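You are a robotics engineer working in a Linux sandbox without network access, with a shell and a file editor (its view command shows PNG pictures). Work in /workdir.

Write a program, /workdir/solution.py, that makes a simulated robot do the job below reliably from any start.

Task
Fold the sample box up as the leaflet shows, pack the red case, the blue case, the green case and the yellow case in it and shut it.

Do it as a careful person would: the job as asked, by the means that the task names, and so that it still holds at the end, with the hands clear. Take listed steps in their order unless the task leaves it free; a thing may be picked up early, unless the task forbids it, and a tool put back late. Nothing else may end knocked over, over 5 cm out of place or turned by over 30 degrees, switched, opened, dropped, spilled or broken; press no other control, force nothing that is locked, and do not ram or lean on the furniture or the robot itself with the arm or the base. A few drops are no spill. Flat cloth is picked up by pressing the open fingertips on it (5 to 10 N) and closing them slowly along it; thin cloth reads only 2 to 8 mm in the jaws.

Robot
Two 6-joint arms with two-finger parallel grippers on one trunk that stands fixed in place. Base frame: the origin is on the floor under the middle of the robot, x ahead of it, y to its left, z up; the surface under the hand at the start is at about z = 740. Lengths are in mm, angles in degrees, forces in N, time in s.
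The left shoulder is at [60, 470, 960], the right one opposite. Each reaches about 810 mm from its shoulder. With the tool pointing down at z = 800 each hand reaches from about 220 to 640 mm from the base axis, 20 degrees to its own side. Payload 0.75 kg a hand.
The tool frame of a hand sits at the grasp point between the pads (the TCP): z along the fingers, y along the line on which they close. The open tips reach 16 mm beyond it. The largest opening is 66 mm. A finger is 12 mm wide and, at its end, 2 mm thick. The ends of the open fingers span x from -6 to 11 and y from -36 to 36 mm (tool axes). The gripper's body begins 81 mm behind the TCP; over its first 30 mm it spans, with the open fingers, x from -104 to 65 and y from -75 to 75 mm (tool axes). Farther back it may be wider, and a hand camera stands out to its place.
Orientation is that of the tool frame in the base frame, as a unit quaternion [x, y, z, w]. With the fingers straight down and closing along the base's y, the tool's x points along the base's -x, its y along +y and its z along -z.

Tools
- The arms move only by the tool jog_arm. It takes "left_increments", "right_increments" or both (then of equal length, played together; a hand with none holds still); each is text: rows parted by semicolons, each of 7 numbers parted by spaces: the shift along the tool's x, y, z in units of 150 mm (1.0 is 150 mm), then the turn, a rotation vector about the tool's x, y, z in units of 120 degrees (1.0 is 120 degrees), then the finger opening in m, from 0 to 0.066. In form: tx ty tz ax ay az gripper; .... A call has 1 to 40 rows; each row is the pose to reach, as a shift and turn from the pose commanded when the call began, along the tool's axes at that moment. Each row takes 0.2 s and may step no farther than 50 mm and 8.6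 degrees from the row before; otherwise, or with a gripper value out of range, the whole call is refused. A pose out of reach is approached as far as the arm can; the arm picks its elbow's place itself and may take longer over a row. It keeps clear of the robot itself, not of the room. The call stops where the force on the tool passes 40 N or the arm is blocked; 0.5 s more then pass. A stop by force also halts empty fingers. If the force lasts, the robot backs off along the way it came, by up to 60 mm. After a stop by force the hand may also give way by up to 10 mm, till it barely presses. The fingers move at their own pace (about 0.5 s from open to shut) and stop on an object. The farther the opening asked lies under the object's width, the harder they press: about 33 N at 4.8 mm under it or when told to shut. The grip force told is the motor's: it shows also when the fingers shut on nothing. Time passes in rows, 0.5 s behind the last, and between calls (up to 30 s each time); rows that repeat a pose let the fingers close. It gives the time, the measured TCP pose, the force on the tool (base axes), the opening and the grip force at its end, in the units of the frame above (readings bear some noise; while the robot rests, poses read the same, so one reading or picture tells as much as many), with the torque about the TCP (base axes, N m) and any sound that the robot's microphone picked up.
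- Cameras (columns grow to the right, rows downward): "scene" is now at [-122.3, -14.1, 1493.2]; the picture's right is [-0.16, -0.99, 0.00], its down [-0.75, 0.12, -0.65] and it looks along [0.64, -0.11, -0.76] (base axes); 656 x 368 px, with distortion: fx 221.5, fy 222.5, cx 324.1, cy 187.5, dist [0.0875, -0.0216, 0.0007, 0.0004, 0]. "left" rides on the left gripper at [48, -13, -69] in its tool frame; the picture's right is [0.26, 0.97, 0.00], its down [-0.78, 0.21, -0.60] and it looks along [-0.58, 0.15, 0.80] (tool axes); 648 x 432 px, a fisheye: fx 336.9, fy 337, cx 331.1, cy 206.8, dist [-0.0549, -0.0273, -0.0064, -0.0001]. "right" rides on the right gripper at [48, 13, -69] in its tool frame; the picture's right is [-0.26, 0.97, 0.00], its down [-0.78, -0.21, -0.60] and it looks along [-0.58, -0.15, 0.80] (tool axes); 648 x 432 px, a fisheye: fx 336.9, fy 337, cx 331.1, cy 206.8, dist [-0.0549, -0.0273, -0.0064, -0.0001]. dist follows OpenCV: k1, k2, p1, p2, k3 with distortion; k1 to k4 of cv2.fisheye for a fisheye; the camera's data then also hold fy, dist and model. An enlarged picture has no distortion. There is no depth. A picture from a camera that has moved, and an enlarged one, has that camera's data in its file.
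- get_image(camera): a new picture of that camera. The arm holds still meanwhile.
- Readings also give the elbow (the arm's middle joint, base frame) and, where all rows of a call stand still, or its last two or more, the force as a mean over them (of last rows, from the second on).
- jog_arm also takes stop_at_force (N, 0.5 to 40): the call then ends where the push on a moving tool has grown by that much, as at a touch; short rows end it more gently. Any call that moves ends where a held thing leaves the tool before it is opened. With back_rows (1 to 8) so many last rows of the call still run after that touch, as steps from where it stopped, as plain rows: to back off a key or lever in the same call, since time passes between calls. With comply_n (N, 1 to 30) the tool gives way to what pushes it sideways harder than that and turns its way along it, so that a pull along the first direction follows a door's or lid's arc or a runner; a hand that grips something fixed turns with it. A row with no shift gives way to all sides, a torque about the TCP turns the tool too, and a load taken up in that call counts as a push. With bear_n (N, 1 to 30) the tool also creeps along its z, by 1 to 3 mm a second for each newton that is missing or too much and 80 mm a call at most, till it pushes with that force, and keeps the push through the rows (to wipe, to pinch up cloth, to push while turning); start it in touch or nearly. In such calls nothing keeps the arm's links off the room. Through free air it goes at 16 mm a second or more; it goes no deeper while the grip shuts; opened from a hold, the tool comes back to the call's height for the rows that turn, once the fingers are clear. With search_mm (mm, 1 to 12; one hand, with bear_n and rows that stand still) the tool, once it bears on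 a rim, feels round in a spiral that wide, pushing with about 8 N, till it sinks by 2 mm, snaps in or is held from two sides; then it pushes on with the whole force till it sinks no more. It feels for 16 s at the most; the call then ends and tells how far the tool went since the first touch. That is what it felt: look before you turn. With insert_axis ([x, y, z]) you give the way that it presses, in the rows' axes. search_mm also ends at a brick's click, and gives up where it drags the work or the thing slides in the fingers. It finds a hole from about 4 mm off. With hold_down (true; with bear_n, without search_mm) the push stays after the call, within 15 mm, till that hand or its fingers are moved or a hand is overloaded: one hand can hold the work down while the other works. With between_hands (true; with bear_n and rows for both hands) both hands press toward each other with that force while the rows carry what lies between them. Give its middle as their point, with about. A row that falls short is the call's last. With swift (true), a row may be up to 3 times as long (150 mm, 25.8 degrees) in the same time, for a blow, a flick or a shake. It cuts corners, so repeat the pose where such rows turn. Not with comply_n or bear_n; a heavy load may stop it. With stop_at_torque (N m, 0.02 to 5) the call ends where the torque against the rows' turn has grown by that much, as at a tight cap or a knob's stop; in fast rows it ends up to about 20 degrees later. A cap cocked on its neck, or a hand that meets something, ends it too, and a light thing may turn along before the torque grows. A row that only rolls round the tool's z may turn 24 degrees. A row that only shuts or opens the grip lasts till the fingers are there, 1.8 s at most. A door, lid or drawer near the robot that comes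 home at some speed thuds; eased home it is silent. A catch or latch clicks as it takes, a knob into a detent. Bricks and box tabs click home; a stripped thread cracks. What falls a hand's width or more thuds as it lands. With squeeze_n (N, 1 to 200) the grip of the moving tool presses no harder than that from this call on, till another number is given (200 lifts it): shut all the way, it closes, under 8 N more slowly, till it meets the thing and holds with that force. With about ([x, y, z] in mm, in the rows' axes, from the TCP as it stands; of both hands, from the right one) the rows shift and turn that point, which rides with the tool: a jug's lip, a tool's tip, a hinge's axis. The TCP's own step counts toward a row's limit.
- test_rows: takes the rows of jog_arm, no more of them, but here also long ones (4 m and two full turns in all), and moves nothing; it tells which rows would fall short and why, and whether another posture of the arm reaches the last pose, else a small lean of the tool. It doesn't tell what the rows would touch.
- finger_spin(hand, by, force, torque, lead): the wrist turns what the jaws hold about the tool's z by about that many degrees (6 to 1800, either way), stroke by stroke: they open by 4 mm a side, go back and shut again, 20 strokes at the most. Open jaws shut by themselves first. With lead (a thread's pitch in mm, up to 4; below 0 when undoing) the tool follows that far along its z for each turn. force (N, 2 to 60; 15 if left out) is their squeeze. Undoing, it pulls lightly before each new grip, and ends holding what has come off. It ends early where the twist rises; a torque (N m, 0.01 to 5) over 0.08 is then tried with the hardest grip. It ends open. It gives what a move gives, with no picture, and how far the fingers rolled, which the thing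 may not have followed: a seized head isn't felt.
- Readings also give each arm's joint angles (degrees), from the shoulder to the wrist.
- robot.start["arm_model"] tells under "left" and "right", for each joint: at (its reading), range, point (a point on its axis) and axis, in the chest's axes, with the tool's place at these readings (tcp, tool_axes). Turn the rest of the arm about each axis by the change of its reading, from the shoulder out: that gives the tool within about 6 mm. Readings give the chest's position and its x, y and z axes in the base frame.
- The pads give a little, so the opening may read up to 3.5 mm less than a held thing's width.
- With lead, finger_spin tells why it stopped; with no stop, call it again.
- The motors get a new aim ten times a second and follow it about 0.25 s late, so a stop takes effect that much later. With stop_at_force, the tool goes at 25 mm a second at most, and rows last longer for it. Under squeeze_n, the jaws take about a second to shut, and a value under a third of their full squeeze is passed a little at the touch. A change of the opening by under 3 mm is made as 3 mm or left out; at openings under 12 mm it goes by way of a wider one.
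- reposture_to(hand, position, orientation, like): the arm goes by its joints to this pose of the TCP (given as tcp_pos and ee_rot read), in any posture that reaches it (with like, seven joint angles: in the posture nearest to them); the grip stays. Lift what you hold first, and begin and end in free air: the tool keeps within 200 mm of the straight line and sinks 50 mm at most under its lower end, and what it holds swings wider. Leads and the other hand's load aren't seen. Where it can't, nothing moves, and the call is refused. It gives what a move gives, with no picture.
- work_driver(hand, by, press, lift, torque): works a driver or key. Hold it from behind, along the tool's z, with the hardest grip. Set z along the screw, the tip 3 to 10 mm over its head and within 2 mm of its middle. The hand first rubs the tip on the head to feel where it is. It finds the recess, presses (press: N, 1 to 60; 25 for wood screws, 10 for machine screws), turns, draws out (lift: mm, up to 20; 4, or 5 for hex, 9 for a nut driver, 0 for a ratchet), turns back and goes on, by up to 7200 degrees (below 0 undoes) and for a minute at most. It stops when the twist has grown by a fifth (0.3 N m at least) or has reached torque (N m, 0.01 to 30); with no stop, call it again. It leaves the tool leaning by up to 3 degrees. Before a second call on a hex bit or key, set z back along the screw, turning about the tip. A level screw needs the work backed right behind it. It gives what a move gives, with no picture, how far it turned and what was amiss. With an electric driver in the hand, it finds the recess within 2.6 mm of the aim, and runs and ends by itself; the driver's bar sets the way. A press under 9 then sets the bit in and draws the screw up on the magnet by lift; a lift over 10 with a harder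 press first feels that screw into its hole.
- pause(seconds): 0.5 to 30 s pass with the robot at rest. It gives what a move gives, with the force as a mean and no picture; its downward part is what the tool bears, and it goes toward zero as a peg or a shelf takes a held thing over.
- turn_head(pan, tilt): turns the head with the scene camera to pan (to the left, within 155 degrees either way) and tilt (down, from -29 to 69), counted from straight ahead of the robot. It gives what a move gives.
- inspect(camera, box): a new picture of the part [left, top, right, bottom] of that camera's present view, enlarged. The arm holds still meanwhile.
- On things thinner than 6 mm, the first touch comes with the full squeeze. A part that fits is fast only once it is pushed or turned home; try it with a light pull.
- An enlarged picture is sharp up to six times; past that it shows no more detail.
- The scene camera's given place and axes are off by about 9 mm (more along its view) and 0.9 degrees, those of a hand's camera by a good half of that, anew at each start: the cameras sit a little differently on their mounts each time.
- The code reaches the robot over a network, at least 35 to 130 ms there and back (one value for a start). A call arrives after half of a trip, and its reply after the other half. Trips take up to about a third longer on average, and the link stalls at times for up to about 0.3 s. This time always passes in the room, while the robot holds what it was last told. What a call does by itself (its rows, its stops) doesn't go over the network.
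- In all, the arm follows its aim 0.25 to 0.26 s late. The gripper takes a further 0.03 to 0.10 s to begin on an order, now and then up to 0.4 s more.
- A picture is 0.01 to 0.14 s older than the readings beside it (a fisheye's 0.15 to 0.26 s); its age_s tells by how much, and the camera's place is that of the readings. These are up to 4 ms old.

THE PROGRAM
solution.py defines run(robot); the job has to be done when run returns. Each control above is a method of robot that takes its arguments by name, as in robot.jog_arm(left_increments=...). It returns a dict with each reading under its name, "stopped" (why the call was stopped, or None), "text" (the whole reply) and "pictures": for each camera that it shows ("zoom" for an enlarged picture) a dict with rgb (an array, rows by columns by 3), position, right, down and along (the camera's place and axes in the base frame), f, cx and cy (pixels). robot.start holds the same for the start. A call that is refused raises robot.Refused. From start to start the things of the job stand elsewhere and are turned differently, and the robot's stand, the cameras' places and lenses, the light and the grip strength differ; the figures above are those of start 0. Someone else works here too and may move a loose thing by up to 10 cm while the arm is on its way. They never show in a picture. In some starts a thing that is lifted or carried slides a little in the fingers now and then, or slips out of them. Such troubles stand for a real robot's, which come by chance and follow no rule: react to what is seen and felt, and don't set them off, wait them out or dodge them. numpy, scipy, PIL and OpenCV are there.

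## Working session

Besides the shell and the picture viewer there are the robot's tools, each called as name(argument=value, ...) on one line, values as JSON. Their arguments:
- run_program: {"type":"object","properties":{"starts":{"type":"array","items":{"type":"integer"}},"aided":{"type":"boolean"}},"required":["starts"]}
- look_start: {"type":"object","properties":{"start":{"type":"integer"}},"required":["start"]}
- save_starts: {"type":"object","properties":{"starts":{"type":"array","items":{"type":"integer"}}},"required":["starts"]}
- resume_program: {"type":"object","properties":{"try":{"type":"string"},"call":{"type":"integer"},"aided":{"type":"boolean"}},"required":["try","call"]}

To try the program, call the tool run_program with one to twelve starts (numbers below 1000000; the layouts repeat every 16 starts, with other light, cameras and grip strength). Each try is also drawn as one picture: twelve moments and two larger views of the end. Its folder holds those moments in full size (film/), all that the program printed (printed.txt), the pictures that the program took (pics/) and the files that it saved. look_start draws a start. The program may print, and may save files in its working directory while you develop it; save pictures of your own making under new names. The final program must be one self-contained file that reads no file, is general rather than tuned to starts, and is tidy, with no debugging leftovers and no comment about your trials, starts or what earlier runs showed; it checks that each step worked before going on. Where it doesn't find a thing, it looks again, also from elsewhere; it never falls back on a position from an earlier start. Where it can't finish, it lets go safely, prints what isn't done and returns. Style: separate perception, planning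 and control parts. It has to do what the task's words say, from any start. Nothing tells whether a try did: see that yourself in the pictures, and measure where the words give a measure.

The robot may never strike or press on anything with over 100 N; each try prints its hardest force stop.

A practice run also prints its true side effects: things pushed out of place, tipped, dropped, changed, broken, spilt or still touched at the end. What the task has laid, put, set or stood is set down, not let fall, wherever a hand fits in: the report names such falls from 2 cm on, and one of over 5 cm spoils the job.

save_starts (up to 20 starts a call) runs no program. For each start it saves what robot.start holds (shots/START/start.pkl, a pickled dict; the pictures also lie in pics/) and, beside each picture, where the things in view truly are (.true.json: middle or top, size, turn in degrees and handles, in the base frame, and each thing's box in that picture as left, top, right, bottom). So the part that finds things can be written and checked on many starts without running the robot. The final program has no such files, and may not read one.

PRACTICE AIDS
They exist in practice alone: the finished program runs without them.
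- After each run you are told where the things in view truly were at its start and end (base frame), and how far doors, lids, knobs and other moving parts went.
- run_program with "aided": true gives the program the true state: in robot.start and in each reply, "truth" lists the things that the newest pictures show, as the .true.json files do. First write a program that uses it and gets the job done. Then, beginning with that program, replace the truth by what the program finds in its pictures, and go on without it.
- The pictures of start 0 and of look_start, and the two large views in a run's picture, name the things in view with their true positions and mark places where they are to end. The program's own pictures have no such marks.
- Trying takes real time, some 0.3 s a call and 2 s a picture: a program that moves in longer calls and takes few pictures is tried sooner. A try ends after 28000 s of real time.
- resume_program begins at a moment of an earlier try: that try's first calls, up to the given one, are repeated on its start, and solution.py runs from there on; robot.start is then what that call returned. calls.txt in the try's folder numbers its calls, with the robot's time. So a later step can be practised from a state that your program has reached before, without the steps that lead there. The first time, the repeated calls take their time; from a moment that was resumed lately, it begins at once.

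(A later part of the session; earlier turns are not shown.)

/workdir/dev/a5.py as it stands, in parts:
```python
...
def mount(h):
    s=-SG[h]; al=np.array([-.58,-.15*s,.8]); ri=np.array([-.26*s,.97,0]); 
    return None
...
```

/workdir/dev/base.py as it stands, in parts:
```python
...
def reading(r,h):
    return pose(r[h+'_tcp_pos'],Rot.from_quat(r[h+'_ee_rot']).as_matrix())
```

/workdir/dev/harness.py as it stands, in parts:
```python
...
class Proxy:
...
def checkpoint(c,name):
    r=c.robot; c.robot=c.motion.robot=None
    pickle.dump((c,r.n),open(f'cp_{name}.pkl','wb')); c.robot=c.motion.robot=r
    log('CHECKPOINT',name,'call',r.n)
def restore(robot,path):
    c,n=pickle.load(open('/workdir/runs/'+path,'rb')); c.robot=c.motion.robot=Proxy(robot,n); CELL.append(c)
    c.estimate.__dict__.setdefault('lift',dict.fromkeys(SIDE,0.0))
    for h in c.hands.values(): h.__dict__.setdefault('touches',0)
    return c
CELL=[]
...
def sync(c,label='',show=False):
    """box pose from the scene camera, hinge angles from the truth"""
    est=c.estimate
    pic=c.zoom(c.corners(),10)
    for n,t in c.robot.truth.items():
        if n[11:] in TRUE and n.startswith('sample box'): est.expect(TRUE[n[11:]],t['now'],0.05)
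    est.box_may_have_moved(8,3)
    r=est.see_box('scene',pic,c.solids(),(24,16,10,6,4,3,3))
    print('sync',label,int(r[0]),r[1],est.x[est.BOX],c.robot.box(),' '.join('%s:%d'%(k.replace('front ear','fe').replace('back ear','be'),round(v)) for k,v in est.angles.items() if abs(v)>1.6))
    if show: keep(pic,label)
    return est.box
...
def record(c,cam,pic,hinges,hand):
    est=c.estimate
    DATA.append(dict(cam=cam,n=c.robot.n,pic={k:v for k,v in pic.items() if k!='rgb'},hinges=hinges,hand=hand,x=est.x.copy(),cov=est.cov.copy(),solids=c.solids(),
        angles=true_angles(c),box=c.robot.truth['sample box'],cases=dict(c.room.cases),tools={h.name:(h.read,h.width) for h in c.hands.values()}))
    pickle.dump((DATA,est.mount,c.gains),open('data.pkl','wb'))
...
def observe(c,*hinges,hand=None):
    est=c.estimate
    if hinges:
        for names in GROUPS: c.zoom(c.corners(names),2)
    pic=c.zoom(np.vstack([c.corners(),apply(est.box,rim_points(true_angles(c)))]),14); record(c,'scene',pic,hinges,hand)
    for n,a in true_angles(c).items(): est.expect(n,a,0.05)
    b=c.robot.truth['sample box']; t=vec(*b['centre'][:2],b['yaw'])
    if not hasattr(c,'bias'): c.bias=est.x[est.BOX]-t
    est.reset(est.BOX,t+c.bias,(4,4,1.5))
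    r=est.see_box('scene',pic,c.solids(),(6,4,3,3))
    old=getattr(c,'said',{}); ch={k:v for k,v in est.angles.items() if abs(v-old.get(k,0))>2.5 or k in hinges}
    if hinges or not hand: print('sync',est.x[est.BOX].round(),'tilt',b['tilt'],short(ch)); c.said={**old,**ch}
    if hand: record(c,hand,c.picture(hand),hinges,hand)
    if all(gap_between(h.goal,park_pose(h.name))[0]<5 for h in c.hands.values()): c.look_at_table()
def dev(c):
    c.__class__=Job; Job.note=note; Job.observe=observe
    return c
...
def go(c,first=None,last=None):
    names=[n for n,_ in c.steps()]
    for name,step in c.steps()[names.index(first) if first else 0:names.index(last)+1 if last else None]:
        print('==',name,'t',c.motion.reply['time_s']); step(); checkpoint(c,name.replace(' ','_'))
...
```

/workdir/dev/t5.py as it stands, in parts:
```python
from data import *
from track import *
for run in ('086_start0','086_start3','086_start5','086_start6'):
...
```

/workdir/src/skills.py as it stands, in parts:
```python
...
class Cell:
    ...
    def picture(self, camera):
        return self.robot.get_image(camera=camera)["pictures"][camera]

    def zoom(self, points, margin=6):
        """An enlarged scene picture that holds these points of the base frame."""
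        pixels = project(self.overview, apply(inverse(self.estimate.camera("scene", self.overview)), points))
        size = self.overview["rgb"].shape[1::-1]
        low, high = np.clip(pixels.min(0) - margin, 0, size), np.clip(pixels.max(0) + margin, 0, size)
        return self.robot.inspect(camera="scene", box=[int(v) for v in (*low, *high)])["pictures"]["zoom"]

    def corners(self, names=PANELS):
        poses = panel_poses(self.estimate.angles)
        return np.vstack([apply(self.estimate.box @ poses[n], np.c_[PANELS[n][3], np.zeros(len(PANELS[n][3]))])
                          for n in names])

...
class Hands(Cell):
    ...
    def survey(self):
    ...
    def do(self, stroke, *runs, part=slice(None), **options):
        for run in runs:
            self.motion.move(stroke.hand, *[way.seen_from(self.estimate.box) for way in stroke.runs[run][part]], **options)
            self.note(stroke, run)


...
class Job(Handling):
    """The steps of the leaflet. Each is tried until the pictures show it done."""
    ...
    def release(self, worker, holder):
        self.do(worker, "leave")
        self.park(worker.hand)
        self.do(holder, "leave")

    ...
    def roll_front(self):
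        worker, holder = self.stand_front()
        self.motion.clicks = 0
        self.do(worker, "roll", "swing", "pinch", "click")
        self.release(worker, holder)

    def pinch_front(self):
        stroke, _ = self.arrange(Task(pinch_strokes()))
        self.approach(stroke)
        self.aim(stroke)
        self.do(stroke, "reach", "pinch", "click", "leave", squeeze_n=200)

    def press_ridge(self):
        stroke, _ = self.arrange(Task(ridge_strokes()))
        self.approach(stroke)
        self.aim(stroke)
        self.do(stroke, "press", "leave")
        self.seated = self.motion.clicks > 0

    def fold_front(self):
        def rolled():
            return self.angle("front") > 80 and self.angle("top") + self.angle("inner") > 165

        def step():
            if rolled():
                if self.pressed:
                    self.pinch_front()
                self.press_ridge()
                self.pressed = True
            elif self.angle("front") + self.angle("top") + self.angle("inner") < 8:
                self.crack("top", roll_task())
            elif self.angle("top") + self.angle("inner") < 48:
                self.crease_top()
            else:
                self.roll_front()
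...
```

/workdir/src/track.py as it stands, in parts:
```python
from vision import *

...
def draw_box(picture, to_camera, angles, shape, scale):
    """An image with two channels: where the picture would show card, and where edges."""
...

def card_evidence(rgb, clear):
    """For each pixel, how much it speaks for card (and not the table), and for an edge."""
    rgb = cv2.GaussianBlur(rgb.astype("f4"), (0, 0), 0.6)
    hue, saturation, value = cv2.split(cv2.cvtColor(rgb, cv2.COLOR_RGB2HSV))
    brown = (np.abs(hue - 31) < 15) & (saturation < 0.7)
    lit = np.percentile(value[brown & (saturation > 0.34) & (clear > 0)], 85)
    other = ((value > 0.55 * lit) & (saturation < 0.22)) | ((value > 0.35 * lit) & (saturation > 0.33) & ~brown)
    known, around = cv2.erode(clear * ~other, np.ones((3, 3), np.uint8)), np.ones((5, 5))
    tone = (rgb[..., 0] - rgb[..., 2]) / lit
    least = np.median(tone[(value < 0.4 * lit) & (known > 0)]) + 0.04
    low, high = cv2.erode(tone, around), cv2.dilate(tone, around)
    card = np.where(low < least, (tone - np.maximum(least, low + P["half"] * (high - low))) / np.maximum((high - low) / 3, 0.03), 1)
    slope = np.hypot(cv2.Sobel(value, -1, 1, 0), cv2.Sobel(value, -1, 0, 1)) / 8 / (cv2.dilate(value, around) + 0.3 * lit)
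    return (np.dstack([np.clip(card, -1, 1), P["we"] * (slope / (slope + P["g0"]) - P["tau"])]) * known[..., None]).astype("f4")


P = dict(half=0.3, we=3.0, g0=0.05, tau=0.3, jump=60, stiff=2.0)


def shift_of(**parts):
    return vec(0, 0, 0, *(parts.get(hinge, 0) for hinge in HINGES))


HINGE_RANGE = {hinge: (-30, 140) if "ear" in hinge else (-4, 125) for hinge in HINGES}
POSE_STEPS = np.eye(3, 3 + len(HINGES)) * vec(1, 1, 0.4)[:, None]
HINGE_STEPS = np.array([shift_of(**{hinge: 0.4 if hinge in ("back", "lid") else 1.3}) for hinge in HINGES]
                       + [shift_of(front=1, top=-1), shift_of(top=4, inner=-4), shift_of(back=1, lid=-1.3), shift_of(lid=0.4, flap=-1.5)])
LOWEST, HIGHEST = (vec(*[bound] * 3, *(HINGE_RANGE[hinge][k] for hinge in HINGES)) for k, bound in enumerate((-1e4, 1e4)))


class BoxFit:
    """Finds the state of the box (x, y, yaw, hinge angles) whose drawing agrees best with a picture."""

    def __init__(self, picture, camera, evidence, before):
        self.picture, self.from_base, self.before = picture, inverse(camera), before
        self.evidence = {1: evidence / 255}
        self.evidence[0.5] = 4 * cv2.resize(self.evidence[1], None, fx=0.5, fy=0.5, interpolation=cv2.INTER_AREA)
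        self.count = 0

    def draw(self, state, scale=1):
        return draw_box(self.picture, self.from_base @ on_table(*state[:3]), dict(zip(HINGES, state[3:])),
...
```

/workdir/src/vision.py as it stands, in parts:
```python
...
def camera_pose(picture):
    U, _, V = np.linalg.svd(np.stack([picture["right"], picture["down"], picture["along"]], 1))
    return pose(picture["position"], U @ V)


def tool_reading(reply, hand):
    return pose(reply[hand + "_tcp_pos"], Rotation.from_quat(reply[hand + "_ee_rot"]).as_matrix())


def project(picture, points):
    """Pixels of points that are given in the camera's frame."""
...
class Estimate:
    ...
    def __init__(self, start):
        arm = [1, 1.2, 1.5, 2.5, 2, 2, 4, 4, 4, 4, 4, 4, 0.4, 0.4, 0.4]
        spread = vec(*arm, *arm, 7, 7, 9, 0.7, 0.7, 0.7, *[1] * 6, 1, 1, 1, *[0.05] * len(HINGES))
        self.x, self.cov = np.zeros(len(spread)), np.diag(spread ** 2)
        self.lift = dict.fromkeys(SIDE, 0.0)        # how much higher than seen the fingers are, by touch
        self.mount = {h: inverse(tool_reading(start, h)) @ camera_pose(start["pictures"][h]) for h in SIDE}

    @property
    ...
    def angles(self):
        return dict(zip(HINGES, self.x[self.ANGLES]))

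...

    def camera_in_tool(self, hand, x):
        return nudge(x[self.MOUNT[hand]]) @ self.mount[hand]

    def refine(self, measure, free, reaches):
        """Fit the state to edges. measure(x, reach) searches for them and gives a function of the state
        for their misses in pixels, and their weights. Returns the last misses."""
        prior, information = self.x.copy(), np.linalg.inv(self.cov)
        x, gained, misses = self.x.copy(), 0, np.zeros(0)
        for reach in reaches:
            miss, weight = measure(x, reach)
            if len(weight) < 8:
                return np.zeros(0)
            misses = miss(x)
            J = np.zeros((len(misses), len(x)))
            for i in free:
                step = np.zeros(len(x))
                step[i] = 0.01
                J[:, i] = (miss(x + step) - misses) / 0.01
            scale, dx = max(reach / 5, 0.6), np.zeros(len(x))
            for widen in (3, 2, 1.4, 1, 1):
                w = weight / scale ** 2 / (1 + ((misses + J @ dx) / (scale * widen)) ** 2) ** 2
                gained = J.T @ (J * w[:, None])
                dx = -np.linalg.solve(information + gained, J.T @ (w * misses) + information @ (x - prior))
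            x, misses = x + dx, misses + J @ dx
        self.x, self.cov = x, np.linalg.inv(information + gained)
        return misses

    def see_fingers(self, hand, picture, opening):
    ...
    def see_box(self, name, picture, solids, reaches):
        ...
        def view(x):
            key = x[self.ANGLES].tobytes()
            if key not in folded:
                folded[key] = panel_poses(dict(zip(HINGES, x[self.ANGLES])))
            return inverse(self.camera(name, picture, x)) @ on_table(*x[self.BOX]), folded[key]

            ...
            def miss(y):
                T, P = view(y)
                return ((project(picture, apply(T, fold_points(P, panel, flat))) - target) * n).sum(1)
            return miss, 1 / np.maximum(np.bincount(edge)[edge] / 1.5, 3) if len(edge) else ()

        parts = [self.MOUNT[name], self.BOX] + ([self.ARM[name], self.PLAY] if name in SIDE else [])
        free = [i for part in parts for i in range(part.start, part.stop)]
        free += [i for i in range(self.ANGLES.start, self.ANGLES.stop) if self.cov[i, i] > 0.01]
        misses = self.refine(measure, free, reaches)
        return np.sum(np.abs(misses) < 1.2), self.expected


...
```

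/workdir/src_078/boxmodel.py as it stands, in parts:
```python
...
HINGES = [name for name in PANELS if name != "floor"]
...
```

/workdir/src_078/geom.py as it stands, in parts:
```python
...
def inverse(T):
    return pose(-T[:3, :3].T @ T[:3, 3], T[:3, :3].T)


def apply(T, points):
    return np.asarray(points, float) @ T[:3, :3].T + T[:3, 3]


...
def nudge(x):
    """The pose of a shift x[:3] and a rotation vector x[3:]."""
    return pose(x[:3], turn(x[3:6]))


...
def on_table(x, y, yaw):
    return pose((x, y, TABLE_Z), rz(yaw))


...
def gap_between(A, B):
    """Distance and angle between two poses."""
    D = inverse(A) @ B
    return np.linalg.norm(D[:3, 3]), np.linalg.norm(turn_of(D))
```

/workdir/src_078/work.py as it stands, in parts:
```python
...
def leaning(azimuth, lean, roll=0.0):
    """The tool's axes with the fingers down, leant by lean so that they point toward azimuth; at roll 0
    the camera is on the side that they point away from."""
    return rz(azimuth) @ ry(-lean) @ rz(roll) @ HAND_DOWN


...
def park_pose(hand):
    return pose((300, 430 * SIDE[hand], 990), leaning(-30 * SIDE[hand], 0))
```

```bash
cd /workdir; python3 - <<'E'
s=open('src/track.py').read()
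s=s[:s.index('def card_evidence')]+'''def card_evidence(rgb, clear):
    """For each pixel, how much it speaks for card, and for an edge."""
    rgb = cv2.GaussianBlur(rgb.astype("f4"), (0, 0), 0.6)
    hue, saturation, value = cv2.split(cv2.cvtColor(rgb, cv2.COLOR_RGB2HSV))
    brown = (np.abs(hue - 31) < 15) & (saturation < 0.7)
    card = value[brown & (saturation > 0.34) & (clear > 0)]
    if len(card) < 500:
        return np.zeros((*clear.shape, 2), "f4")
    lit, around = np.percentile(card, 85), np.ones((5, 5))
    other = ((value > 0.55 * lit) & (saturation < 0.25)) | ((value > 0.35 * lit) & (saturation > 0.33) & ~brown)
    tone = (rgb[..., 0] - rgb[..., 2]) / lit
    least = np.percentile(tone[clear > 0], 20) * P["lq"] + P["least"]
    low, high = cv2.erode(tone, around), cv2.dilate(tone, around)
    card = np.where(low < least, (tone - np.maximum(least, low + P["half"] * (high - low))) / np.maximum((high - low) / 3, 0.03), 1)
    slope = np.hypot(cv2.Sobel(value, -1, 1, 0), cv2.Sobel(value, -1, 0, 1)) / 8 / (cv2.dilate(value, around) + 0.3 * lit)
    return (np.dstack([np.where(other, -0.7, np.clip(card, -1, 1)), P["we"] * (slope / (slope + P["g0"]) - P["tau"])]) * clear[..., None]).astype("f4")


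P = dict(half=0.3, we=3.0, g0=0.05, tau=0.3, jump=100, stiff=3.0, lq=1, least=0.05)

# A state of the fit: the box's x, y and yaw, its hinge angles, and for each hand how its camera is off its reading.
FOLDS = slice(3, 3 + len(HINGES))
OFFSET = {hand: slice(FOLDS.stop + 6 * k, FOLDS.stop + 6 * k + 6) for k, hand in enumerate(SIDE)}
AXES = np.eye(FOLDS.stop + 12)
HINGE_RANGE = {hinge: (-30, 140) if "ear" in hinge else (-4, 125) for hinge in HINGES}


def folding(**degrees):
    return sum(AXES[3 + HINGES.index(hinge)] * value for hinge, value in degrees.items())


def with_angles(state, angles):
    return state + folding(**{hinge: angle - state @ folding(**{hinge: 1}) for hinge, angle in angles.items()})


BOX_STEPS = [AXES[0], AXES[1], 0.4 * AXES[2], 0.4 * AXES[2] + 0.6 * AXES[0]]
HINGE_STEPS = ([folding(**{hinge: 0.4 if hinge in ("back", "lid") else 1.3}) for hinge in HINGES]
               + [folding(front=1, top=-1), folding(top=4, inner=-4), folding(back=1, lid=-1.3), folding(lid=0.4, flap=-1.5)])
LOWEST, HIGHEST = (vec(*[bound] * 3, *(HINGE_RANGE[hinge][k] for hinge in HINGES), *[bound] * 12) for k, bound in enumerate((-1e4, 1e4)))


class View:
    """A picture of the box, as evidence at full and at half size."""

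    def __init__(self, name, picture, camera, gains, clear, points):
        self.name, self.camera, self.scores = name, camera, {}
        pixels = project(picture, apply(inverse(camera), points))
        left, top = np.clip(pixels.min(0) - 30, 0, np.array(clear.shape[::-1]) - 40).astype(int)
        width, height = 2 * (np.maximum(np.minimum(pixels.max(0) + 30, clear.shape[::-1]) - (left, top), 40).astype(int) // 2)
        part = np.s_[top:top + height, left:left + width]
        self.picture = dict(picture, cx=picture["cx"] - left, cy=picture["cy"] - top)
        self.evidence = {1: card_evidence(picture["rgb"] * gains, clear)[part] / 255}
        self.evidence[0.5] = 4 * cv2.resize(self.evidence[1], None, fx=0.5, fy=0.5, interpolation=cv2.INTER_AREA)

    def draw(self, state, scale=1):
        camera = self.camera @ nudge(state[OFFSET[self.name]]) if self.name in OFFSET else self.camera
        return draw_box(self.picture, inverse(camera) @ on_table(*state[:3]), dict(zip(HINGES, state[FOLDS])),
                        self.evidence[scale].shape[:2], scale)

    def score(self, state, scale):
        key = (scale, *state[:FOLDS.stop], *state[OFFSET.get(self.name, slice(0))])
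        if key not in self.scores:
            self.scores[key] = np.dot(self.draw(state, scale).ravel().astype("f4"), self.evidence[scale].ravel())
        return self.scores[key]


class BoxFit:
    """Finds the state of the box whose drawings agree best with the views."""

    def __init__(self, views, before):
        self.views, self.before = views, before
        offsets = [AXES[OFFSET[view.name]] for view in views if view.name in OFFSET]
        self.aim_steps = [step for axes in offsets for step in 0.12 * axes[3:5]]
        self.range_steps = [step for axes in offsets for step in (2 * axes[2], 0.3 * axes[5])]

    def score(self, state, scale):
        change = np.minimum(P["stiff"] * np.abs(state - self.before)[FOLDS], P["jump"]).sum()
        return sum(view.score(state, scale) for view in self.views) - change

    def climb(self, state, steps, sizes, scale):
        best = self.score(state, scale)
        for size, step in itertools.product(sizes, steps):
            for sign in (size, -size):
                start = best
                while True:
                    trial = np.clip(state + sign * step, LOWEST, HIGHEST)
                    score = self.score(trial, scale)
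                    if score <= best:
                        break
                    state, best = trial, score
                if best > start:
                    break
        return state

    def best(self, states):
        return max(states, key=lambda state: self.score(state, 0.5))

    def solve(self, guesses, hinges):
        state = self.best([self.climb(guess, BOX_STEPS, (24, 8, 3), 0.5) for guess in guesses])
        state = self.climb(state, self.aim_steps + BOX_STEPS, (3, 1.5), 0.5)
        for hinge in hinges:
            state = self.best([state] + [with_angles(state, {hinge: a}) for a in np.arange(*HINGE_RANGE[hinge], 4)])
        moving = (np.abs(state) > 2) + folding(**dict.fromkeys(hinges, 1))
        steps = [step for step in HINGE_STEPS if np.any(step * moving)] + self.aim_steps + BOX_STEPS + self.range_steps
        return self.climb(self.climb(state, steps, (3, 1.5), 0.5), steps, (1.5, 0.8, 0.8, 0.4, 0.4), 1)


ROLLED = {"front": 89, "top": 89, "inner": 90, "front ear+": 90, "front ear-": 90, "side+": 89, "side-": 89}
LID_IN = {"back": 89, "back ear+": 90, "back ear-": 90, "wing+": 91, "wing-": 91}
STAGES = {"side": [20, 80], "ear": [85], "wing": [22, 95], "flap": [22, 65],
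          "front": [dict(front=0, top=8, inner=4), dict(front=48, top=52, inner=10), dict(front=70, top=60, inner=60), ROLLED],
          "back": [dict(back=6, lid=0), dict(back=40, lid=0), dict(back=55, lid=45), dict(LID_IN, lid=68), dict(LID_IN, lid=92, flap=84)]}


def likely_states(state, hinge):
    """The state as it was, and as work on a hinge may have left it."""
    stages = next((stages for key, stages in STAGES.items() if hinge.rstrip("+-").endswith(key)), [])
    return [state] + [with_angles(state, stage if isinstance(stage, dict) else {hinge: stage}) for stage in stages]
'''
open('src/track.py','w').write(s)
s=open('src/control.py').read().replace('from vision import *','from track import *'); open('src/control.py','w').write(s)
s=open('src/work.py').read().replace('leaning(-30 * SIDE[hand], 0)','leaning(-97 * SIDE[hand], 0)'); open('src/work.py','w').write(s)
s=open('src/skills.py').read()
old=s[s.index('    def zoom('):s.index('    def corners(')]
s=s.replace(old,'''    def zoom(self, points, margin=6, name="scene"):
        """An enlarged picture that holds these points of the base frame."""
        whole = self.overview if name == "scene" else self.estimate.hand_view(name, self.hands[name].read)
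        pixels = project(whole, apply(inverse(self.estimate.camera(name, whole)), points))
        size = vec(*whole["rgb"].shape[1::-1])
        low = np.clip(pixels.min(0) - margin, 0, size - 60)
        high = np.clip(pixels.max(0) + margin, low + 60, size)
        return self.robot.inspect(camera=name, box=[int(v) for v in (*low, *high)])["pictures"]["zoom"]

    def parked(self):
        return [name for name, hand in self.hands.items() if gap_between(hand.goal, park_pose(name))[0] < 1]

''')
s=s.replace('''        self.do(worker, "roll", "swing", "pinch", "click")
        self.release(worker, holder)
''','''        self.do(worker, "roll", "swing")
        self.lock_tabs(worker)
        self.release(worker, holder)

    def lock_tabs(self, stroke):
        self.do(stroke, "pinch", squeeze_n=200)
        self.do(stroke, "click", squeeze_n=10)
''').replace('''        self.do(stroke, "reach", "pinch", "click", "leave", squeeze_n=200)
''','''        self.do(stroke, "reach")
        self.lock_tabs(stroke)
        self.do(stroke, "leave")
        self.pressed = False
''').replace('''        self.do(stroke, "press", "leave")
        self.seated = self.motion.clicks > 0
''','''        self.do(stroke, "press", "leave")
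        self.seated, self.pressed = self.motion.clicks > 0, True
''').replace('''            if rolled():
                if self.pressed:
                    self.pinch_front()
                self.press_ridge()
                self.pressed = True
''','''            if rolled():
                self.pinch_front() if self.pressed else self.press_ridge()
''').replace('''        self.motion.clicks = 0
        self.do(worker, "roll"''','''        self.motion.clicks, self.pressed = 0, False
        self.do(worker, "roll"''')
open('src/skills.py','w').write(s)
s=open('src/vision.py').read()
s=s.replace('''        self.mount = {h: inverse(tool_reading(start, h)) @ camera_pose(start["pictures"][h]) for h in SIDE}
''','''        self.lenses = {h: start["pictures"][h] for h in SIDE}
        self.mount = {h: inverse(tool_reading(start, h)) @ camera_pose(self.lenses[h]) for h in SIDE}
''').replace('''    def camera_in_tool(''','''    def hand_view(self, hand, read):
        """The camera data that a picture from this hand would have."""
        return dict(self.lenses[hand], **dict(zip(("right", "down", "along", "position"), (read @ self.mount[hand])[:3].T)))

    def camera_in_tool(''')
s=s.replace('''        self.x, self.cov = x, np.linalg.inv(information + gained)
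        return misses
''','''        self.x, self.cov = x, np.linalg.inv(information + gained)
        return misses
''').replace('''        misses = self.refine(measure, free, reaches)
        return''','''        misses = self.refine(measure, free, reaches)
        self.x[self.PLAY] = 0
        return''')
open('src/vision.py','w').write(s)
s=open('dev/harness.py').read()
s=s.replace('''    if hand: record(c,hand,c.picture(hand),hinges,hand)
''','''    for h in c.parked(): record(c,h,c.zoom(np.vstack([before,c.corners()]),12,h),hinges,hand)
''').replace('''    est=c.estimate
    if hinges:
''','''    est=c.estimate; before=c.corners()
    if hinges:
''').replace("    for h in c.hands.values(): h.__dict__","    c.estimate.__dict__.setdefault('lenses',{h:robot.start['pictures'].get(h) for h in SIDE} if 'pictures' in robot.start else {})\n    for h in c.hands.values(): h.__dict__")
open('dev/harness.py','w').write(s)
E
cat > solution.py <<'E'
import sys; sys.path.insert(0,'/workdir/dev')
from harness import *
@guarded
def run(robot):
    c=dev(Job(Proxy(robot))); CELL.append(c); c.survey(); checkpoint(c,'survey'); go(c)
E
python3 -c "import solution"
```

```text
(no output)
```

run_program(starts=[1,6,9,14], aided=true)

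```text
start 1: the program ran to its end; ended at 1494 s after 874 calls; force stops 0; side effects: none; picture: runs/089_start1/film.png
truly, at the start (base frame, mm): sample box middle [341.0, -53.0, 741.0], turned -37.0 degrees; red case middle [380.0, -303.0, 749.0], turned -148.0 degrees; sample box inside top [342.0, -51.0, 743.0], turned -37.0 degrees; blue case middle [480.0, -312.0, 749.0], turned 79.0 degrees; green case middle [369.0, 307.0, 749.0], turned 86.0 degrees; yellow case middle [473.0, 311.0, 749.0], turned 93.0 degrees; sample box right front ear middle [371.0, -203.0, 741.0], turned to -0.0 degrees (shut 90.0, open 0.0); sample box right side middle [432.0, -121.0, 741.0], turned to 0.0 degrees (shut 90.0, open 0.0); sample box front wall middle [281.0, -132.0, 741.0], turned to -0.0 degrees (shut 90.0, open 0.0); sample box wall top middle [266.0, -153.0, 741.0], turned to -0.0 degrees (shut 90.0, open 0.0); sample box inner wall middle [251.0, -173.0, 741.0], turned to 0.0 degrees (shut 90.0, open 0.0); sample box left back ear middle [309.0, 95.0, 741.0], turned to 0.0 degrees (shut 90.0, open 0.0); sample box right back ear middle [491.0, -42.0, 741.0], turned to 0.0 degrees (shut 90.0, open 0.0); sample box left side middle [249.0, 16.0, 741.0], turned to 0.0 degrees (shut 90.0, open 0.0); sample box left lid wing middle [375.0, 167.0, 741.0], turned to 0.0 degrees (shut 90.0, open 0.0); sample box back wall middle [400.0, 27.0, 741.0], turned to -0.0 degrees (shut 90.0, open 0.0)
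truly, at the end (base frame, mm): sample box middle [385.0, -11.0, 741.0], turned -14.0 degrees; red case middle [416.0, -48.0, 752.0], turned 168.0 degrees; sample box inside top [386.0, -10.0, 743.0], turned -14.0 degrees; blue case middle [342.0, -31.0, 752.0], turned 76.0 degrees; green case middle [431.0, 11.0, 752.0], turned 76.0 degrees; yellow case middle [355.0, 24.0, 752.0], turned 77.0 degrees; sample box wall top middle [368.0, -83.0, 787.0], turned to 89.0 degrees (shut 90.0, open 0.0); sample box left back ear middle [339.0, 76.0, 764.0], turned to 89.9 degrees (shut 90.0, open 0.0); sample box front wall middle [367.0, -86.0, 764.0], turned to 89.3 degrees (shut 90.0, open 0.0); sample box inner wall middle [368.0, -79.0, 765.0], turned to 90.1 degrees (shut 90.0, open 0.0); sample box lid flap middle [370.0, -75.0, 763.0], turned to 85.0 degrees (shut 90.0, open 0.0); notebook middle [666.0, 540.0, 774.0], turned -95.0 degrees; sample box back wall middle [404.0, 64.0, 764.0], turned to 87.4 degrees (shut 90.0, open 0.0)
truly, parts that move: sample box right front ear turns from 90 (shut) to 0 (open) degrees: -0 at the start, -1.5 to 138.5 on the way, 89.6 at the end; sample box right side turns from 90 (shut) to 0 (open) degrees: 0 at the start, 0 to 135.6 on the way, 89.6 at the end; sample box front wall turns from 90 (shut) to 0 (open) degrees: -0 at the start, -0.2 to 90.6 on the way, 89.3 at the end; sample box wall top turns from 90 (shut) to 0 (open) degrees: -0 at the start, -0 to 98.3 on the way, 89 at the end; sample box inner wall turns from 90 (shut) to 0 (open) degrees: 0 at the start, -0.2 to 111.7 on the way, 90.1 at the end; sample box left back ear turns from 90 (shut) to 0 (open) degrees: 0 at the start, -6.5 to 156 on the way, 89.9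 at the end; sample box right back ear turns from 90 (shut) to 0 (open) degrees: 0 at the start, -1.6 to 154.4 on the way, 89.4 at the end; sample box left side turns from 90 (shut) to 0 (open) degrees: 0 at the start, 0 to 137.6 on the way, 89.2 at the end

start 6: the program ran to its end; ended at 1468 s after 869 calls; force stops 0; side effects: none; picture: runs/089_start6/film.png
truly, at the start (base frame, mm): sample box middle [411.0, -73.0, 741.0], turned 29.0 degrees; red case middle [456.0, -388.0, 749.0], turned 10.0 degrees; sample box inside top [410.0, -72.0, 743.0], turned 29.0 degrees; blue case middle [614.0, -344.0, 749.0], turned -150.0 degrees; green case middle [548.0, 344.0, 749.0], turned -155.0 degrees; yellow case middle [569.0, 172.0, 749.0], turned -6.0 degrees; sample box left front ear middle [362.0, -218.0, 741.0], turned to -0.0 degrees (shut 90.0, open 0.0); sample box left side middle [312.0, -129.0, 741.0], turned to 0.0 degrees (shut 90.0, open 0.0); sample box front wall middle [460.0, -160.0, 741.0], turned to -0.0 degrees (shut 90.0, open 0.0); sample box wall top middle [472.0, -182.0, 741.0], turned to -0.0 degrees (shut 90.0, open 0.0); sample box inner wall middle [485.0, -205.0, 741.0], turned to 0.0 degrees (shut 90.0, open 0.0); sample box left back ear middle [263.0, -43.0, 741.0], turned to 0.0 degrees (shut 90.0, open 0.0); sample box lid middle [316.0, 95.0, 741.0], turned to -0.0 degrees (shut 90.0, open 0.0); sample box left lid wing middle [224.0, 46.0, 741.0], turned to 0.0 degrees (shut 90.0, open 0.0); sample box back wall middle [362.0, 13.0, 741.0], turned to -0.0 degrees (shut 90.0, open 0.0); sample box right front ear middle [560.0, -106.0, 741.0], turned to -0.0 degrees (shut 90.0, open 0.0)
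truly, at the end (base frame, mm): yellow case middle [360.0, -28.0, 752.0], turned 7.0 degrees; sample box wall top middle [410.0, -123.0, 787.0], turned to 88.6 degrees (shut 90.0, open 0.0); sample box front wall middle [411.0, -127.0, 764.0], turned to 89.3 degrees (shut 90.0, open 0.0); sample box inner wall middle [410.0, -119.0, 765.0], turned to 90.5 degrees (shut 90.0, open 0.0); sample box lid flap middle [409.0, -115.0, 762.0], turned to 84.4 degrees (shut 90.0, open 0.0); sample box left side middle [310.0, -61.0, 764.0], turned to 89.7 degrees (shut 90.0, open 0.0); sample box left lid wing middle [315.0, -56.0, 766.0], turned to 92.4 degrees (shut 90.0, open 0.0)
truly, parts that move: sample box left front ear turns from 90 (shut) to 0 (open) degrees: -0 at the start, -3.5 to 140 on the way, 89.6 at the end; sample box left side turns from 90 (shut) to 0 (open) degrees: 0 at the start, 0 to 137.1 on the way, 89.7 at the end; sample box front wall turns from 90 (shut) to 0 (open) degrees: -0 at the start, -0.2 to 90.6 on the way, 89.3 at the end; sample box wall top turns from 90 (shut) to 0 (open) degrees: -0 at the start, -0 to 97.9 on the way, 88.6 at the end; sample box inner wall turns from 90 (shut) to 0 (open) degrees: 0 at the start, -0.7 to 112 on the way, 90.5 at the end; sample box left back ear turns from 90 (shut) to 0 (open) degrees: 0 at the start, -3.7 to 158.7 on the way, 92.8 at the end; sample box lid turns from 90 (shut) to 0 (open) degrees: -0 at the start, -1.2 to 95.2 on the way, 95.2 at the end; sample box left lid wing turns from 90 (shut) to 0 (open) degrees: 0 at the start, 0 to 157 on the way, 92.4 at the end

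start 9: the program ran to its end; ended at 1381 s after 741 calls; force stops 7, the hardest at 45 N; side effects: none; picture: runs/089_start9/film.png
truly, at the start (base frame, mm): sample box middle [451.0, 26.0, 741.0], turned 5.0 degrees; red case middle [479.0, -271.0, 749.0], turned -61.0 degrees; sample box inside top [451.0, 28.0, 743.0], turned 5.0 degrees; blue case middle [523.0, -348.0, 749.0], turned -63.0 degrees; green case middle [418.0, 445.0, 749.0], turned 20.0 degrees; yellow case middle [337.0, 381.0, 749.0], turned -50.0 degrees; sample box left back ear middle [330.0, 116.0, 741.0], turned to 0.0 degrees (shut 90.0, open 0.0); sample box left lid wing middle [332.0, 214.0, 741.0], turned to 0.0 degrees (shut 90.0, open 0.0); sample box back wall middle [443.0, 125.0, 741.0], turned to -0.0 degrees (shut 90.0, open 0.0); sample box left front ear middle [345.0, -84.0, 741.0], turned to -0.0 degrees (shut 90.0, open 0.0); sample box left side middle [337.0, 17.0, 741.0], turned to 0.0 degrees (shut 90.0, open 0.0); sample box lid middle [436.0, 219.0, 741.0], turned to 0.0 degrees (shut 90.0, open 0.0); sample box lid flap middle [429.0, 308.0, 741.0], turned to 0.0 degrees (shut 90.0, open 0.0); sample box front wall middle [459.0, -73.0, 741.0], turned to -0.0 degrees (shut 90.0, open 0.0); sample box wall top middle [461.0, -98.0, 741.0], turned to -0.0 degrees (shut 90.0, open 0.0); sample box inner wall middle [463.0, -124.0, 741.0], turned to 0.0 degrees (shut 90.0, open 0.0)
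truly, at the end (base frame, mm): sample box middle [332.0, 58.0, 741.0], turned 3.0 degrees; red case middle [479.0, -271.0, 749.0], turned -61.0 degrees; sample box inside top [332.0, 60.0, 743.0], turned 3.0 degrees; blue case middle [523.0, -348.0, 749.0], turned -63.0 degrees; green case middle [418.0, 445.0, 749.0], turned 20.0 degrees; yellow case middle [338.0, 388.0, 749.0], turned -49.0 degrees; sample box lid flap middle [316.0, 340.0, 742.0], turned to 0.3 degrees (shut 90.0, open 0.0); sample box lid middle [321.0, 251.0, 741.0], turned to -0.0 degrees (shut 90.0, open 0.0); sample box left lid wing middle [217.0, 248.0, 742.0], turned to 0.3 degrees (shut 90.0, open 0.0); sample box right lid wing middle [425.0, 259.0, 742.0], turned to 0.3 degrees (shut 90.0, open 0.0); sample box back wall middle [326.0, 157.0, 741.0], turned to 0.0 degrees (shut 90.0, open 0.0); sample box left back ear middle [255.0, 126.0, 770.0], turned to 92.2 degrees (shut 90.0, open 0.0); sample box right back ear middle [398.0, 138.0, 768.0], turned to 83.1 degrees (shut 90.0, open 0.0); sample box wall top middle [337.0, -45.0, 781.0], turned to 52.6 degrees (shut 90.0, open 0.0); sample box left side middle [234.0, 53.0, 763.0], turned to 73.4 degrees (shut 90.0, open 0.0); sample box right side middle [427.0, 63.0, 764.0], turned to 81.0 degrees (shut 90.0, open 0.0)
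truly, parts that move: sample box left back ear turns from 90 (shut) to 0 (open) degrees: 0 at the start, 0 to 156.9 on the way, 92.2 at the end; sample box left lid wing turns from 90 (shut) to 0 (open) degrees: 0 at the start, 0 to 0.5 on the way, 0.3 at the end; sample box back wall turns from 90 (shut) to 0 (open) degrees: -0 at the start, -0.4 to 0.5 on the way, 0 at the end; sample box left front ear turns from 90 (shut) to 0 (open) degrees: -0 at the start, -0 to 141.1 on the way, 84.2 at the end; sample box left side turns from 90 (shut) to 0 (open) degrees: 0 at the start, 0 to 125.1 on the way, 73.4 at the end; sample box lid turns from 90 (shut) to 0 (open) degrees: 0 at the start, -0.2 to 0.5 on the way, -0 at the end; sample box lid flap turns from 90 (shut) to 0 (open) degrees: 0 at the start, 0 to 0.4 on the way, 0.3 at the end; sample box front wall turns from 90 (shut) to 0 (open) degrees: -0 at the start, -0.2 to 92.1 on the way, 53.1 at the end

start 14: the program ran to its end; ended at 836 s after 467 calls; force stops 0; side effects: none; picture: runs/089_start14/film.png
truly, at the start (base frame, mm): sample box middle [399.0, 67.0, 741.0], turned 13.0 degrees; red case middle [485.0, -226.0, 749.0], turned -149.0 degrees; sample box inside top [399.0, 68.0, 743.0], turned 13.0 degrees; blue case middle [599.0, -217.0, 749.0], turned 70.0 degrees; green case middle [741.0, 383.0, 749.0], turned 92.0 degrees; yellow case middle [542.0, 337.0, 749.0], turned 125.0 degrees; sample box lid middle [357.0, 255.0, 741.0], turned to 0.0 degrees (shut 90.0, open 0.0); sample box back wall middle [377.0, 164.0, 741.0], turned to -0.0 degrees (shut 90.0, open 0.0); sample box left front ear middle [310.0, -57.0, 741.0], turned to -0.0 degrees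 (shut 90.0, open 0.0); sample box left lid wing middle [255.0, 236.0, 741.0], turned to 0.0 degrees (shut 90.0, open 0.0); sample box lid flap middle [337.0, 343.0, 741.0], turned to 0.0 degrees (shut 90.0, open 0.0); sample box right lid wing middle [458.0, 281.0, 741.0], turned to 0.0 degrees (shut 90.0, open 0.0); sample box left back ear middle [266.0, 138.0, 741.0], turned to 0.0 degrees (shut 90.0, open 0.0); sample box inner wall middle [432.0, -80.0, 741.0], turned to 0.0 degrees (shut 90.0, open 0.0); sample box wall top middle [426.0, -55.0, 741.0], turned to -0.0 degrees (shut 90.0, open 0.0); sample box front wall middle [421.0, -30.0, 741.0], turned to -0.0 degrees (shut 90.0, open 0.0)
truly, at the end (base frame, mm): sample box middle [375.0, 7.0, 741.0], turned 1.0 degrees; red case middle [399.0, 2.0, 752.0], turned 176.0 degrees; sample box inside top [374.0, 9.0, 743.0], turned 1.0 degrees; blue case middle [599.0, -217.0, 749.0], turned 70.0 degrees; green case middle [741.0, 383.0, 749.0], turned 92.0 degrees; yellow case middle [542.0, 337.0, 749.0], turned 125.0 degrees; sample box lid flap middle [369.0, 290.0, 742.0], turned to 0.3 degrees (shut 90.0, open 0.0); sample box left lid wing middle [267.0, 201.0, 742.0], turned to 0.8 degrees (shut 90.0, open 0.0); sample box lid middle [371.0, 200.0, 742.0], turned to 0.0 degrees (shut 90.0, open 0.0); sample box right lid wing middle [475.0, 205.0, 742.0], turned to 0.3 degrees (shut 90.0, open 0.0); sample box back wall middle [373.0, 106.0, 741.0], turned to -0.0 degrees (shut 90.0, open 0.0); sample box left back ear middle [307.0, 79.0, 764.0], turned to 90.0 degrees (shut 90.0, open 0.0); sample box wall top middle [376.0, -66.0, 787.0], turned to 89.7 degrees (shut 90.0, open 0.0); sample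 box left front ear middle [313.0, -67.0, 764.0], turned to 89.6 degrees (shut 90.0, open 0.0); sample box right back ear middle [439.0, 84.0, 764.0], turned to 85.7 degrees (shut 90.0, open 0.0); sample box front wall middle [376.0, -70.0, 764.0], turned to 89.3 degrees (shut 90.0, open 0.0)
truly, parts that move: sample box lid turns from 90 (shut) to 0 (open) degrees: 0 at the start, -0.2 to 0.2 on the way, 0 at the end; sample box back wall turns from 90 (shut) to 0 (open) degrees: -0 at the start, -0.9 to 2.5 on the way, -0 at the end; sample box left front ear turns from 90 (shut) to 0 (open) degrees: -0 at the start, -7.6 to 142.2 on the way, 89.6 at the end; sample box left lid wing turns from 90 (shut) to 0 (open) degrees: 0 at the start, 0 to 1 on the way, 0.8 at the end; sample box lid flap turns from 90 (shut) to 0 (open) degrees: 0 at the start, 0 to 0.4 on the way, 0.3 at the end; sample box right lid wing turns from 90 (shut) to 0 (open) degrees: 0 at the start, 0 to 0.4 on the way, 0.3 at the end; sample box left back ear turns from 90 (shut) to 0 (open) degrees: 0 at the start, -7.5 to 154.1 on the way, 90 at the end; sample box inner wall turns from 90 (shut) to 0 (open) degrees: 0 at the start, 0 to 110.7 on the way, 89.4 at the end
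```

```bash
cd /workdir; for s in 1 6; do grep "sync\|STOP\|==\|slid\|Error" runs/089_start$s/out.txt | cut -c1-110 | sed 's/tilt 0//' | awk '{printf "%s | ", $0} END {print ""}' | sed 's/sync \[[^]]*\]//g'; echo; done; awk '/== front t/,0' runs/089_start9/out.txt | grep -v "leave\|reach"| cut -c1-150 | head -32; tail -32 runs/089_start14/out.txt | cut -c1-170
```

```text
== side+ t 52.8 |   side+:4 |   side+:20 |   side+:79 | == side- t 159.0 |    slid to [406.6 -64.5 -12.7] for [405. -65.] -13.0 2 hands |    |    slid to [405.9 -62.6 -13.4] for [405. -65.] -13.0 2 hands |    |   side-:11 |   side-:25 |   side-:81 | == back ear+ t 349.7 |    |    |    slid to [315.6  -2.2 -13.8] for [317.5  -5. ] -13.0 2 hands |    |    slid to [318.3  -6.9 -11.7] for [317.5  -5. ] -13.0 2 hands |    |   be+:91 | == back ear- t 516.3 |   side-:78 be-:91 | == front ear+ t 573.3 |   side+:76 fe+:81 | == front ear- t 622.9 |    slid to [381.4  -2.4 -17. ] for [380.  -5.] -16.86 2 hands |    |   fe-:82 | == front t 708.9 |   top:10 |   front:48 top:53 inner:5 side+:91 side-:81 |   front:89 top:81 inner:98 fe+:90 side-:92 fe-:90 be-:81 |   front:89 top:89 inner:90 | == red t 867.8 |    |    | == blue t 904.1 |    |    | == green t 924.8 |    |    | == yellow t 959.8 |    |    | == wing- t 982.7 |    |    |   wing-:3 |   wing-:26 |   wing-:91 | == wing+ t 1178.8 |   wing+:18 |   wing+:102 | == flap t 1263.9 |   flap:24 |   flap:66 | == lid t 1347.3 |   back:5 flap:64 side-:89 |   back:40 flap:62 be-:89 |   back:91 lid:64 |   back:90 lid:68 |   back:90 lid:71 |   back:87 lid:95 flap:85 | 

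== side+ t 56.1 |    slid to [ 393.1 -110.5    2.6] for [ 392.5 -110. ] 5.34 2 hands |    |    slid to [ 393.2 -112.3    6.9] for [ 392.5 -110. ] 5.34 2 hands |    |    slid to [ 393.  -112.2    6.5] for [ 392.5 -110. ] 5.34 2 hands |    |    |   side+:20 |   side+:82 | == side- t 272.6 |   side-:20 |   side-:80 | == back ear+ t 354.3 |    slid to [354.1 -33.2   9.6] for [355. -35.] 9.33 2 hands |    |   side+:76 be+:91 | == back ear- t 442.8 |    slid to [368.5 -53.1   5.3] for [367.5 -50. ] 5.34 2 hands |    |   side-:77 be-:94 | == front ear+ t 532.6 |   fe+:81 | == front ear- t 584.0 |   fe-:82 | == front t 637.9 |   top:10 |   front:47 top:53 inner:5 side+:82 be+:85 side-:81 |   front:89 top:81 inner:98 side+:92 fe+:90 side-:89 fe-:90 |   front:89 top:89 inner:90 | == red t 806.5 |    |    | == blue t 831.2 |    |    | == green t 857.0 |    |    | == yellow t 895.5 |    |    |    |    | == wing- t 952.3 |    slid to [402.5 -46.9   5.5] for [405. -50.] 5.81 2 hands |    |    |   wing-:10 |   wing-:31 |   wing-:93 | == wing+ t 1122.1 |   wing+:8 |   wing+:30 |   wing+:102 | == flap t 1229.0 |   flap:16 |   flap:74 | == lid t 1314.0 |   back:5 flap:72 |   back:40 flap:72 be+:90 |   back:91 lid:68 |   back:91 lid:69 |   back:87 lid:95 flap:84 | 

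== front t 856.1
   r press tip [22.9 -1.7 -0.6] off [ 2.6 -1.7 -0.6] F [ 2.  -1.7 30.4] w 56.6 9.7  
   r tilt tip [16.  -2.5 16.8] off [ 2.4 -2.5  1. ] F [ 6.7 -6.1 27.3] w 53.0 6.8  
sync [351. -21.   1.] tilt 0 top:10
   l pinch tip [0.3 1.2 5.2] off [ 0.4  1.2 -0.2] F [ 2.2 -2.9 -0.4] w 2.0 32.8  
   l press tip [-0.6  2.   1.5] off [-0.6  2.  -1.3] F [ 0.7  1.2 18.3] w 2.3 15.6  
   r stand tip [ 0.3  0.6 55.1] off [ 0.   0.6 -0.4] F [ 3.  -1.1  2.9] w 35.5 0.3  
   r crease tip [-8.4 -1.1 40.1] off [-1.5 -1.1  3. ] F [ 0.3 -0.3 18.4] w 23.0 6.2  
   r back tip [42.9 -1.  54.8] off [ 0.9 -1.  -0.5] F [-1.5  0.7 -1.2] w 39.8 0.1  
sync [346. -19.   1.] tilt 0 front:49 top:53 side+:81 be+:84 side-:92
   l pinch tip [-0.7  2.4  5.7] off [-0.6  2.4  0.3] F [ 0.5  0.2 -0.5] w 2.3 12.6  
   l press tip [-1.   2.1  3.1] off [-0.9  2.1  0.3] F [-0.8  0.5 18.1] w 2.3 16.7  
   r stand tip [-10.3  -0.6  44.3] off [ 0.2 -0.6 -2.5] F [ 3.1 -1.9  1.5] w 47.6 0.1  
   r roll tip [-15.9   1.8  34. ] off [-5.7  1.8 20.2] F [ 14.7 -10.6  29.2] w 33.1 19.1  
   r swing tip [-14.1   1.5  34.1] off [-9.3  1.5 19.8] F [-0.2 -3.1 14.3] w 31.6 26.7  
   r pinch tip [-8.8  2.3 35.7] off [-4.6  2.3 19.7] F [ 5.5 -4.2 16.5] w 19.1 32.8  
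   ( stopped in row 14 (right hand): the held thing left the tool; the commanded pose is now the measured one )
   r click tip [-3.6 -3.9  0.9] off [  0.6  -3.9 -11.1] F [-4.5  2.7  5.3] w 14.0 8.6  
sync [340. -18.   2.] tilt 0 front:52 top:50 inner:55 side-:78
   l pinch tip [ 0.2 -0.   5.8] off [ 0.2 -0.   0.4] F [ 2.5 -1.9 -0.9] w 2.0 33.0  
   l press tip [-0.4  0.1  4.9] off [-0.4  0.1  2.1] F [ 0.6 -2.3 18. ] w 2.3 17.3  
   r stand tip [-13.1  -0.4  36.5] off [ 0.5 -0.4  0.5] F [ 7.1 -4.1  7.4] w 35.9 3.2  
   STOP stopped in row 14 (right hand): the force on the tool passed its limit at 40 N (the readings are from after the stop); the commanded pose is n
sync [338.  -7.   2.] tilt 0 front:52 top:51 inner:54 fe-:86
   l pinch tip [0.4 0.7 5.7] off [0.5 0.7 0.3] F [ 2.4 -3.2 -0.5] w 2.0 32.7  
   l press tip [-0.5  1.4  1.8] off [-0.4  1.4 -1. ] F [ 0.6 -1.2 16.9] w 2.3 15.7  
   r stand tip [-13.9  -0.6  36.3] off [-0.3 -0.6  0.5] F [ 5.1 -2.8  7.3] w 37.8 1.5  
   STOP stopped in row 16 (right hand): the force on the tool passed its limit at 41 N (the readings are from after the stop); the commanded pose is n
sync [336.  15.   2.] tilt 0 front:53 top:47 inner:56 side-:75
   l pinch tip [1.  0.6 6.2] off [1.1 0.6 0.8] F [ 0.5 -1.   0.3] w 2.3 9.2  
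   l press tip [0.8 0.4 5.3] off [0.9 0.4 2.5] F [ 1.4 -0.3 18.9] w 2.3 17.5  
   r stand tip [-14.1   0.1  36.7] off [-0.5  0.1  0.1] F [ 5.7 -3.2  4.6] w 38.6 2.7  
   r press tip [ -3.2 -74.7  47.1] off [-3.2 -2.6 -0.8] F [-0.3  0.1 21.2] w 18.9 0.1  
   r leave tip [ -1.  -71.6  79.4] off [-1.   0.5  6.5] F [ 0.9  0.2 -1. ] w 18.9 0.0  
sync [375.  10.   1.] tilt 0 front:89 top:90 inner:89
CHECKPOINT front call 448
== red t 802.4
   grip red right 40.0 [ 0.1  2.5 -0.1]
   STOP stopped in row 10 (right hand): the held thing left the tool; the commanded pose is now the measured one
sync [375.  10.   1.] tilt 0 
Traceback (most recent call last):
  File "/workdir/dev/harness.py", line 48, in run
    try: f(robot)
         ~^^^^^^^
  File "solution.py", line 5, in run
    c=dev(Job(Proxy(robot))); CELL.append(c); c.survey(); checkpoint(c,'survey'); go(c)
                                                                                  ~~^^^
  File "/workdir/dev/harness.py", line 113, in go
    print('==',name,'t',c.motion.reply['time_s']); step(); checkpoint(c,name.replace(' ','_'))
                                                   ~~~~^^
  File "/workdir/src/skills.py", line 479, in <lambda>
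    + [(colour, lambda colour=colour: self.pack(colour, *lid)) for colour in CASE_SPOTS]
                                      ~~~~~~~~~^^^^^^^^^^^^^^
  File "/workdir/src/skills.py", line 408, in pack
    self.until(f"the {colour} case is not packed", lambda: colour in self.packed(), step, 7)
    ~~~~~~~~~~^^^^^^^^^^^^^^^^^^^^^^^^^^^^^^^^^^^^^^^^^^^^^^^^^^^^^^^^^^^^^^^^^^^^^^^^^^^^^^
  File "/workdir/src/skills.py", line 281, in until
    step()
    ~~~~^^
  File "/workdir/src/skills.py", line 403, in step
    raise Failed(f"the {colour} case is not to be seen")
geom.Failed: the red case is not to be seen

CHECKPOINT end call 467
```

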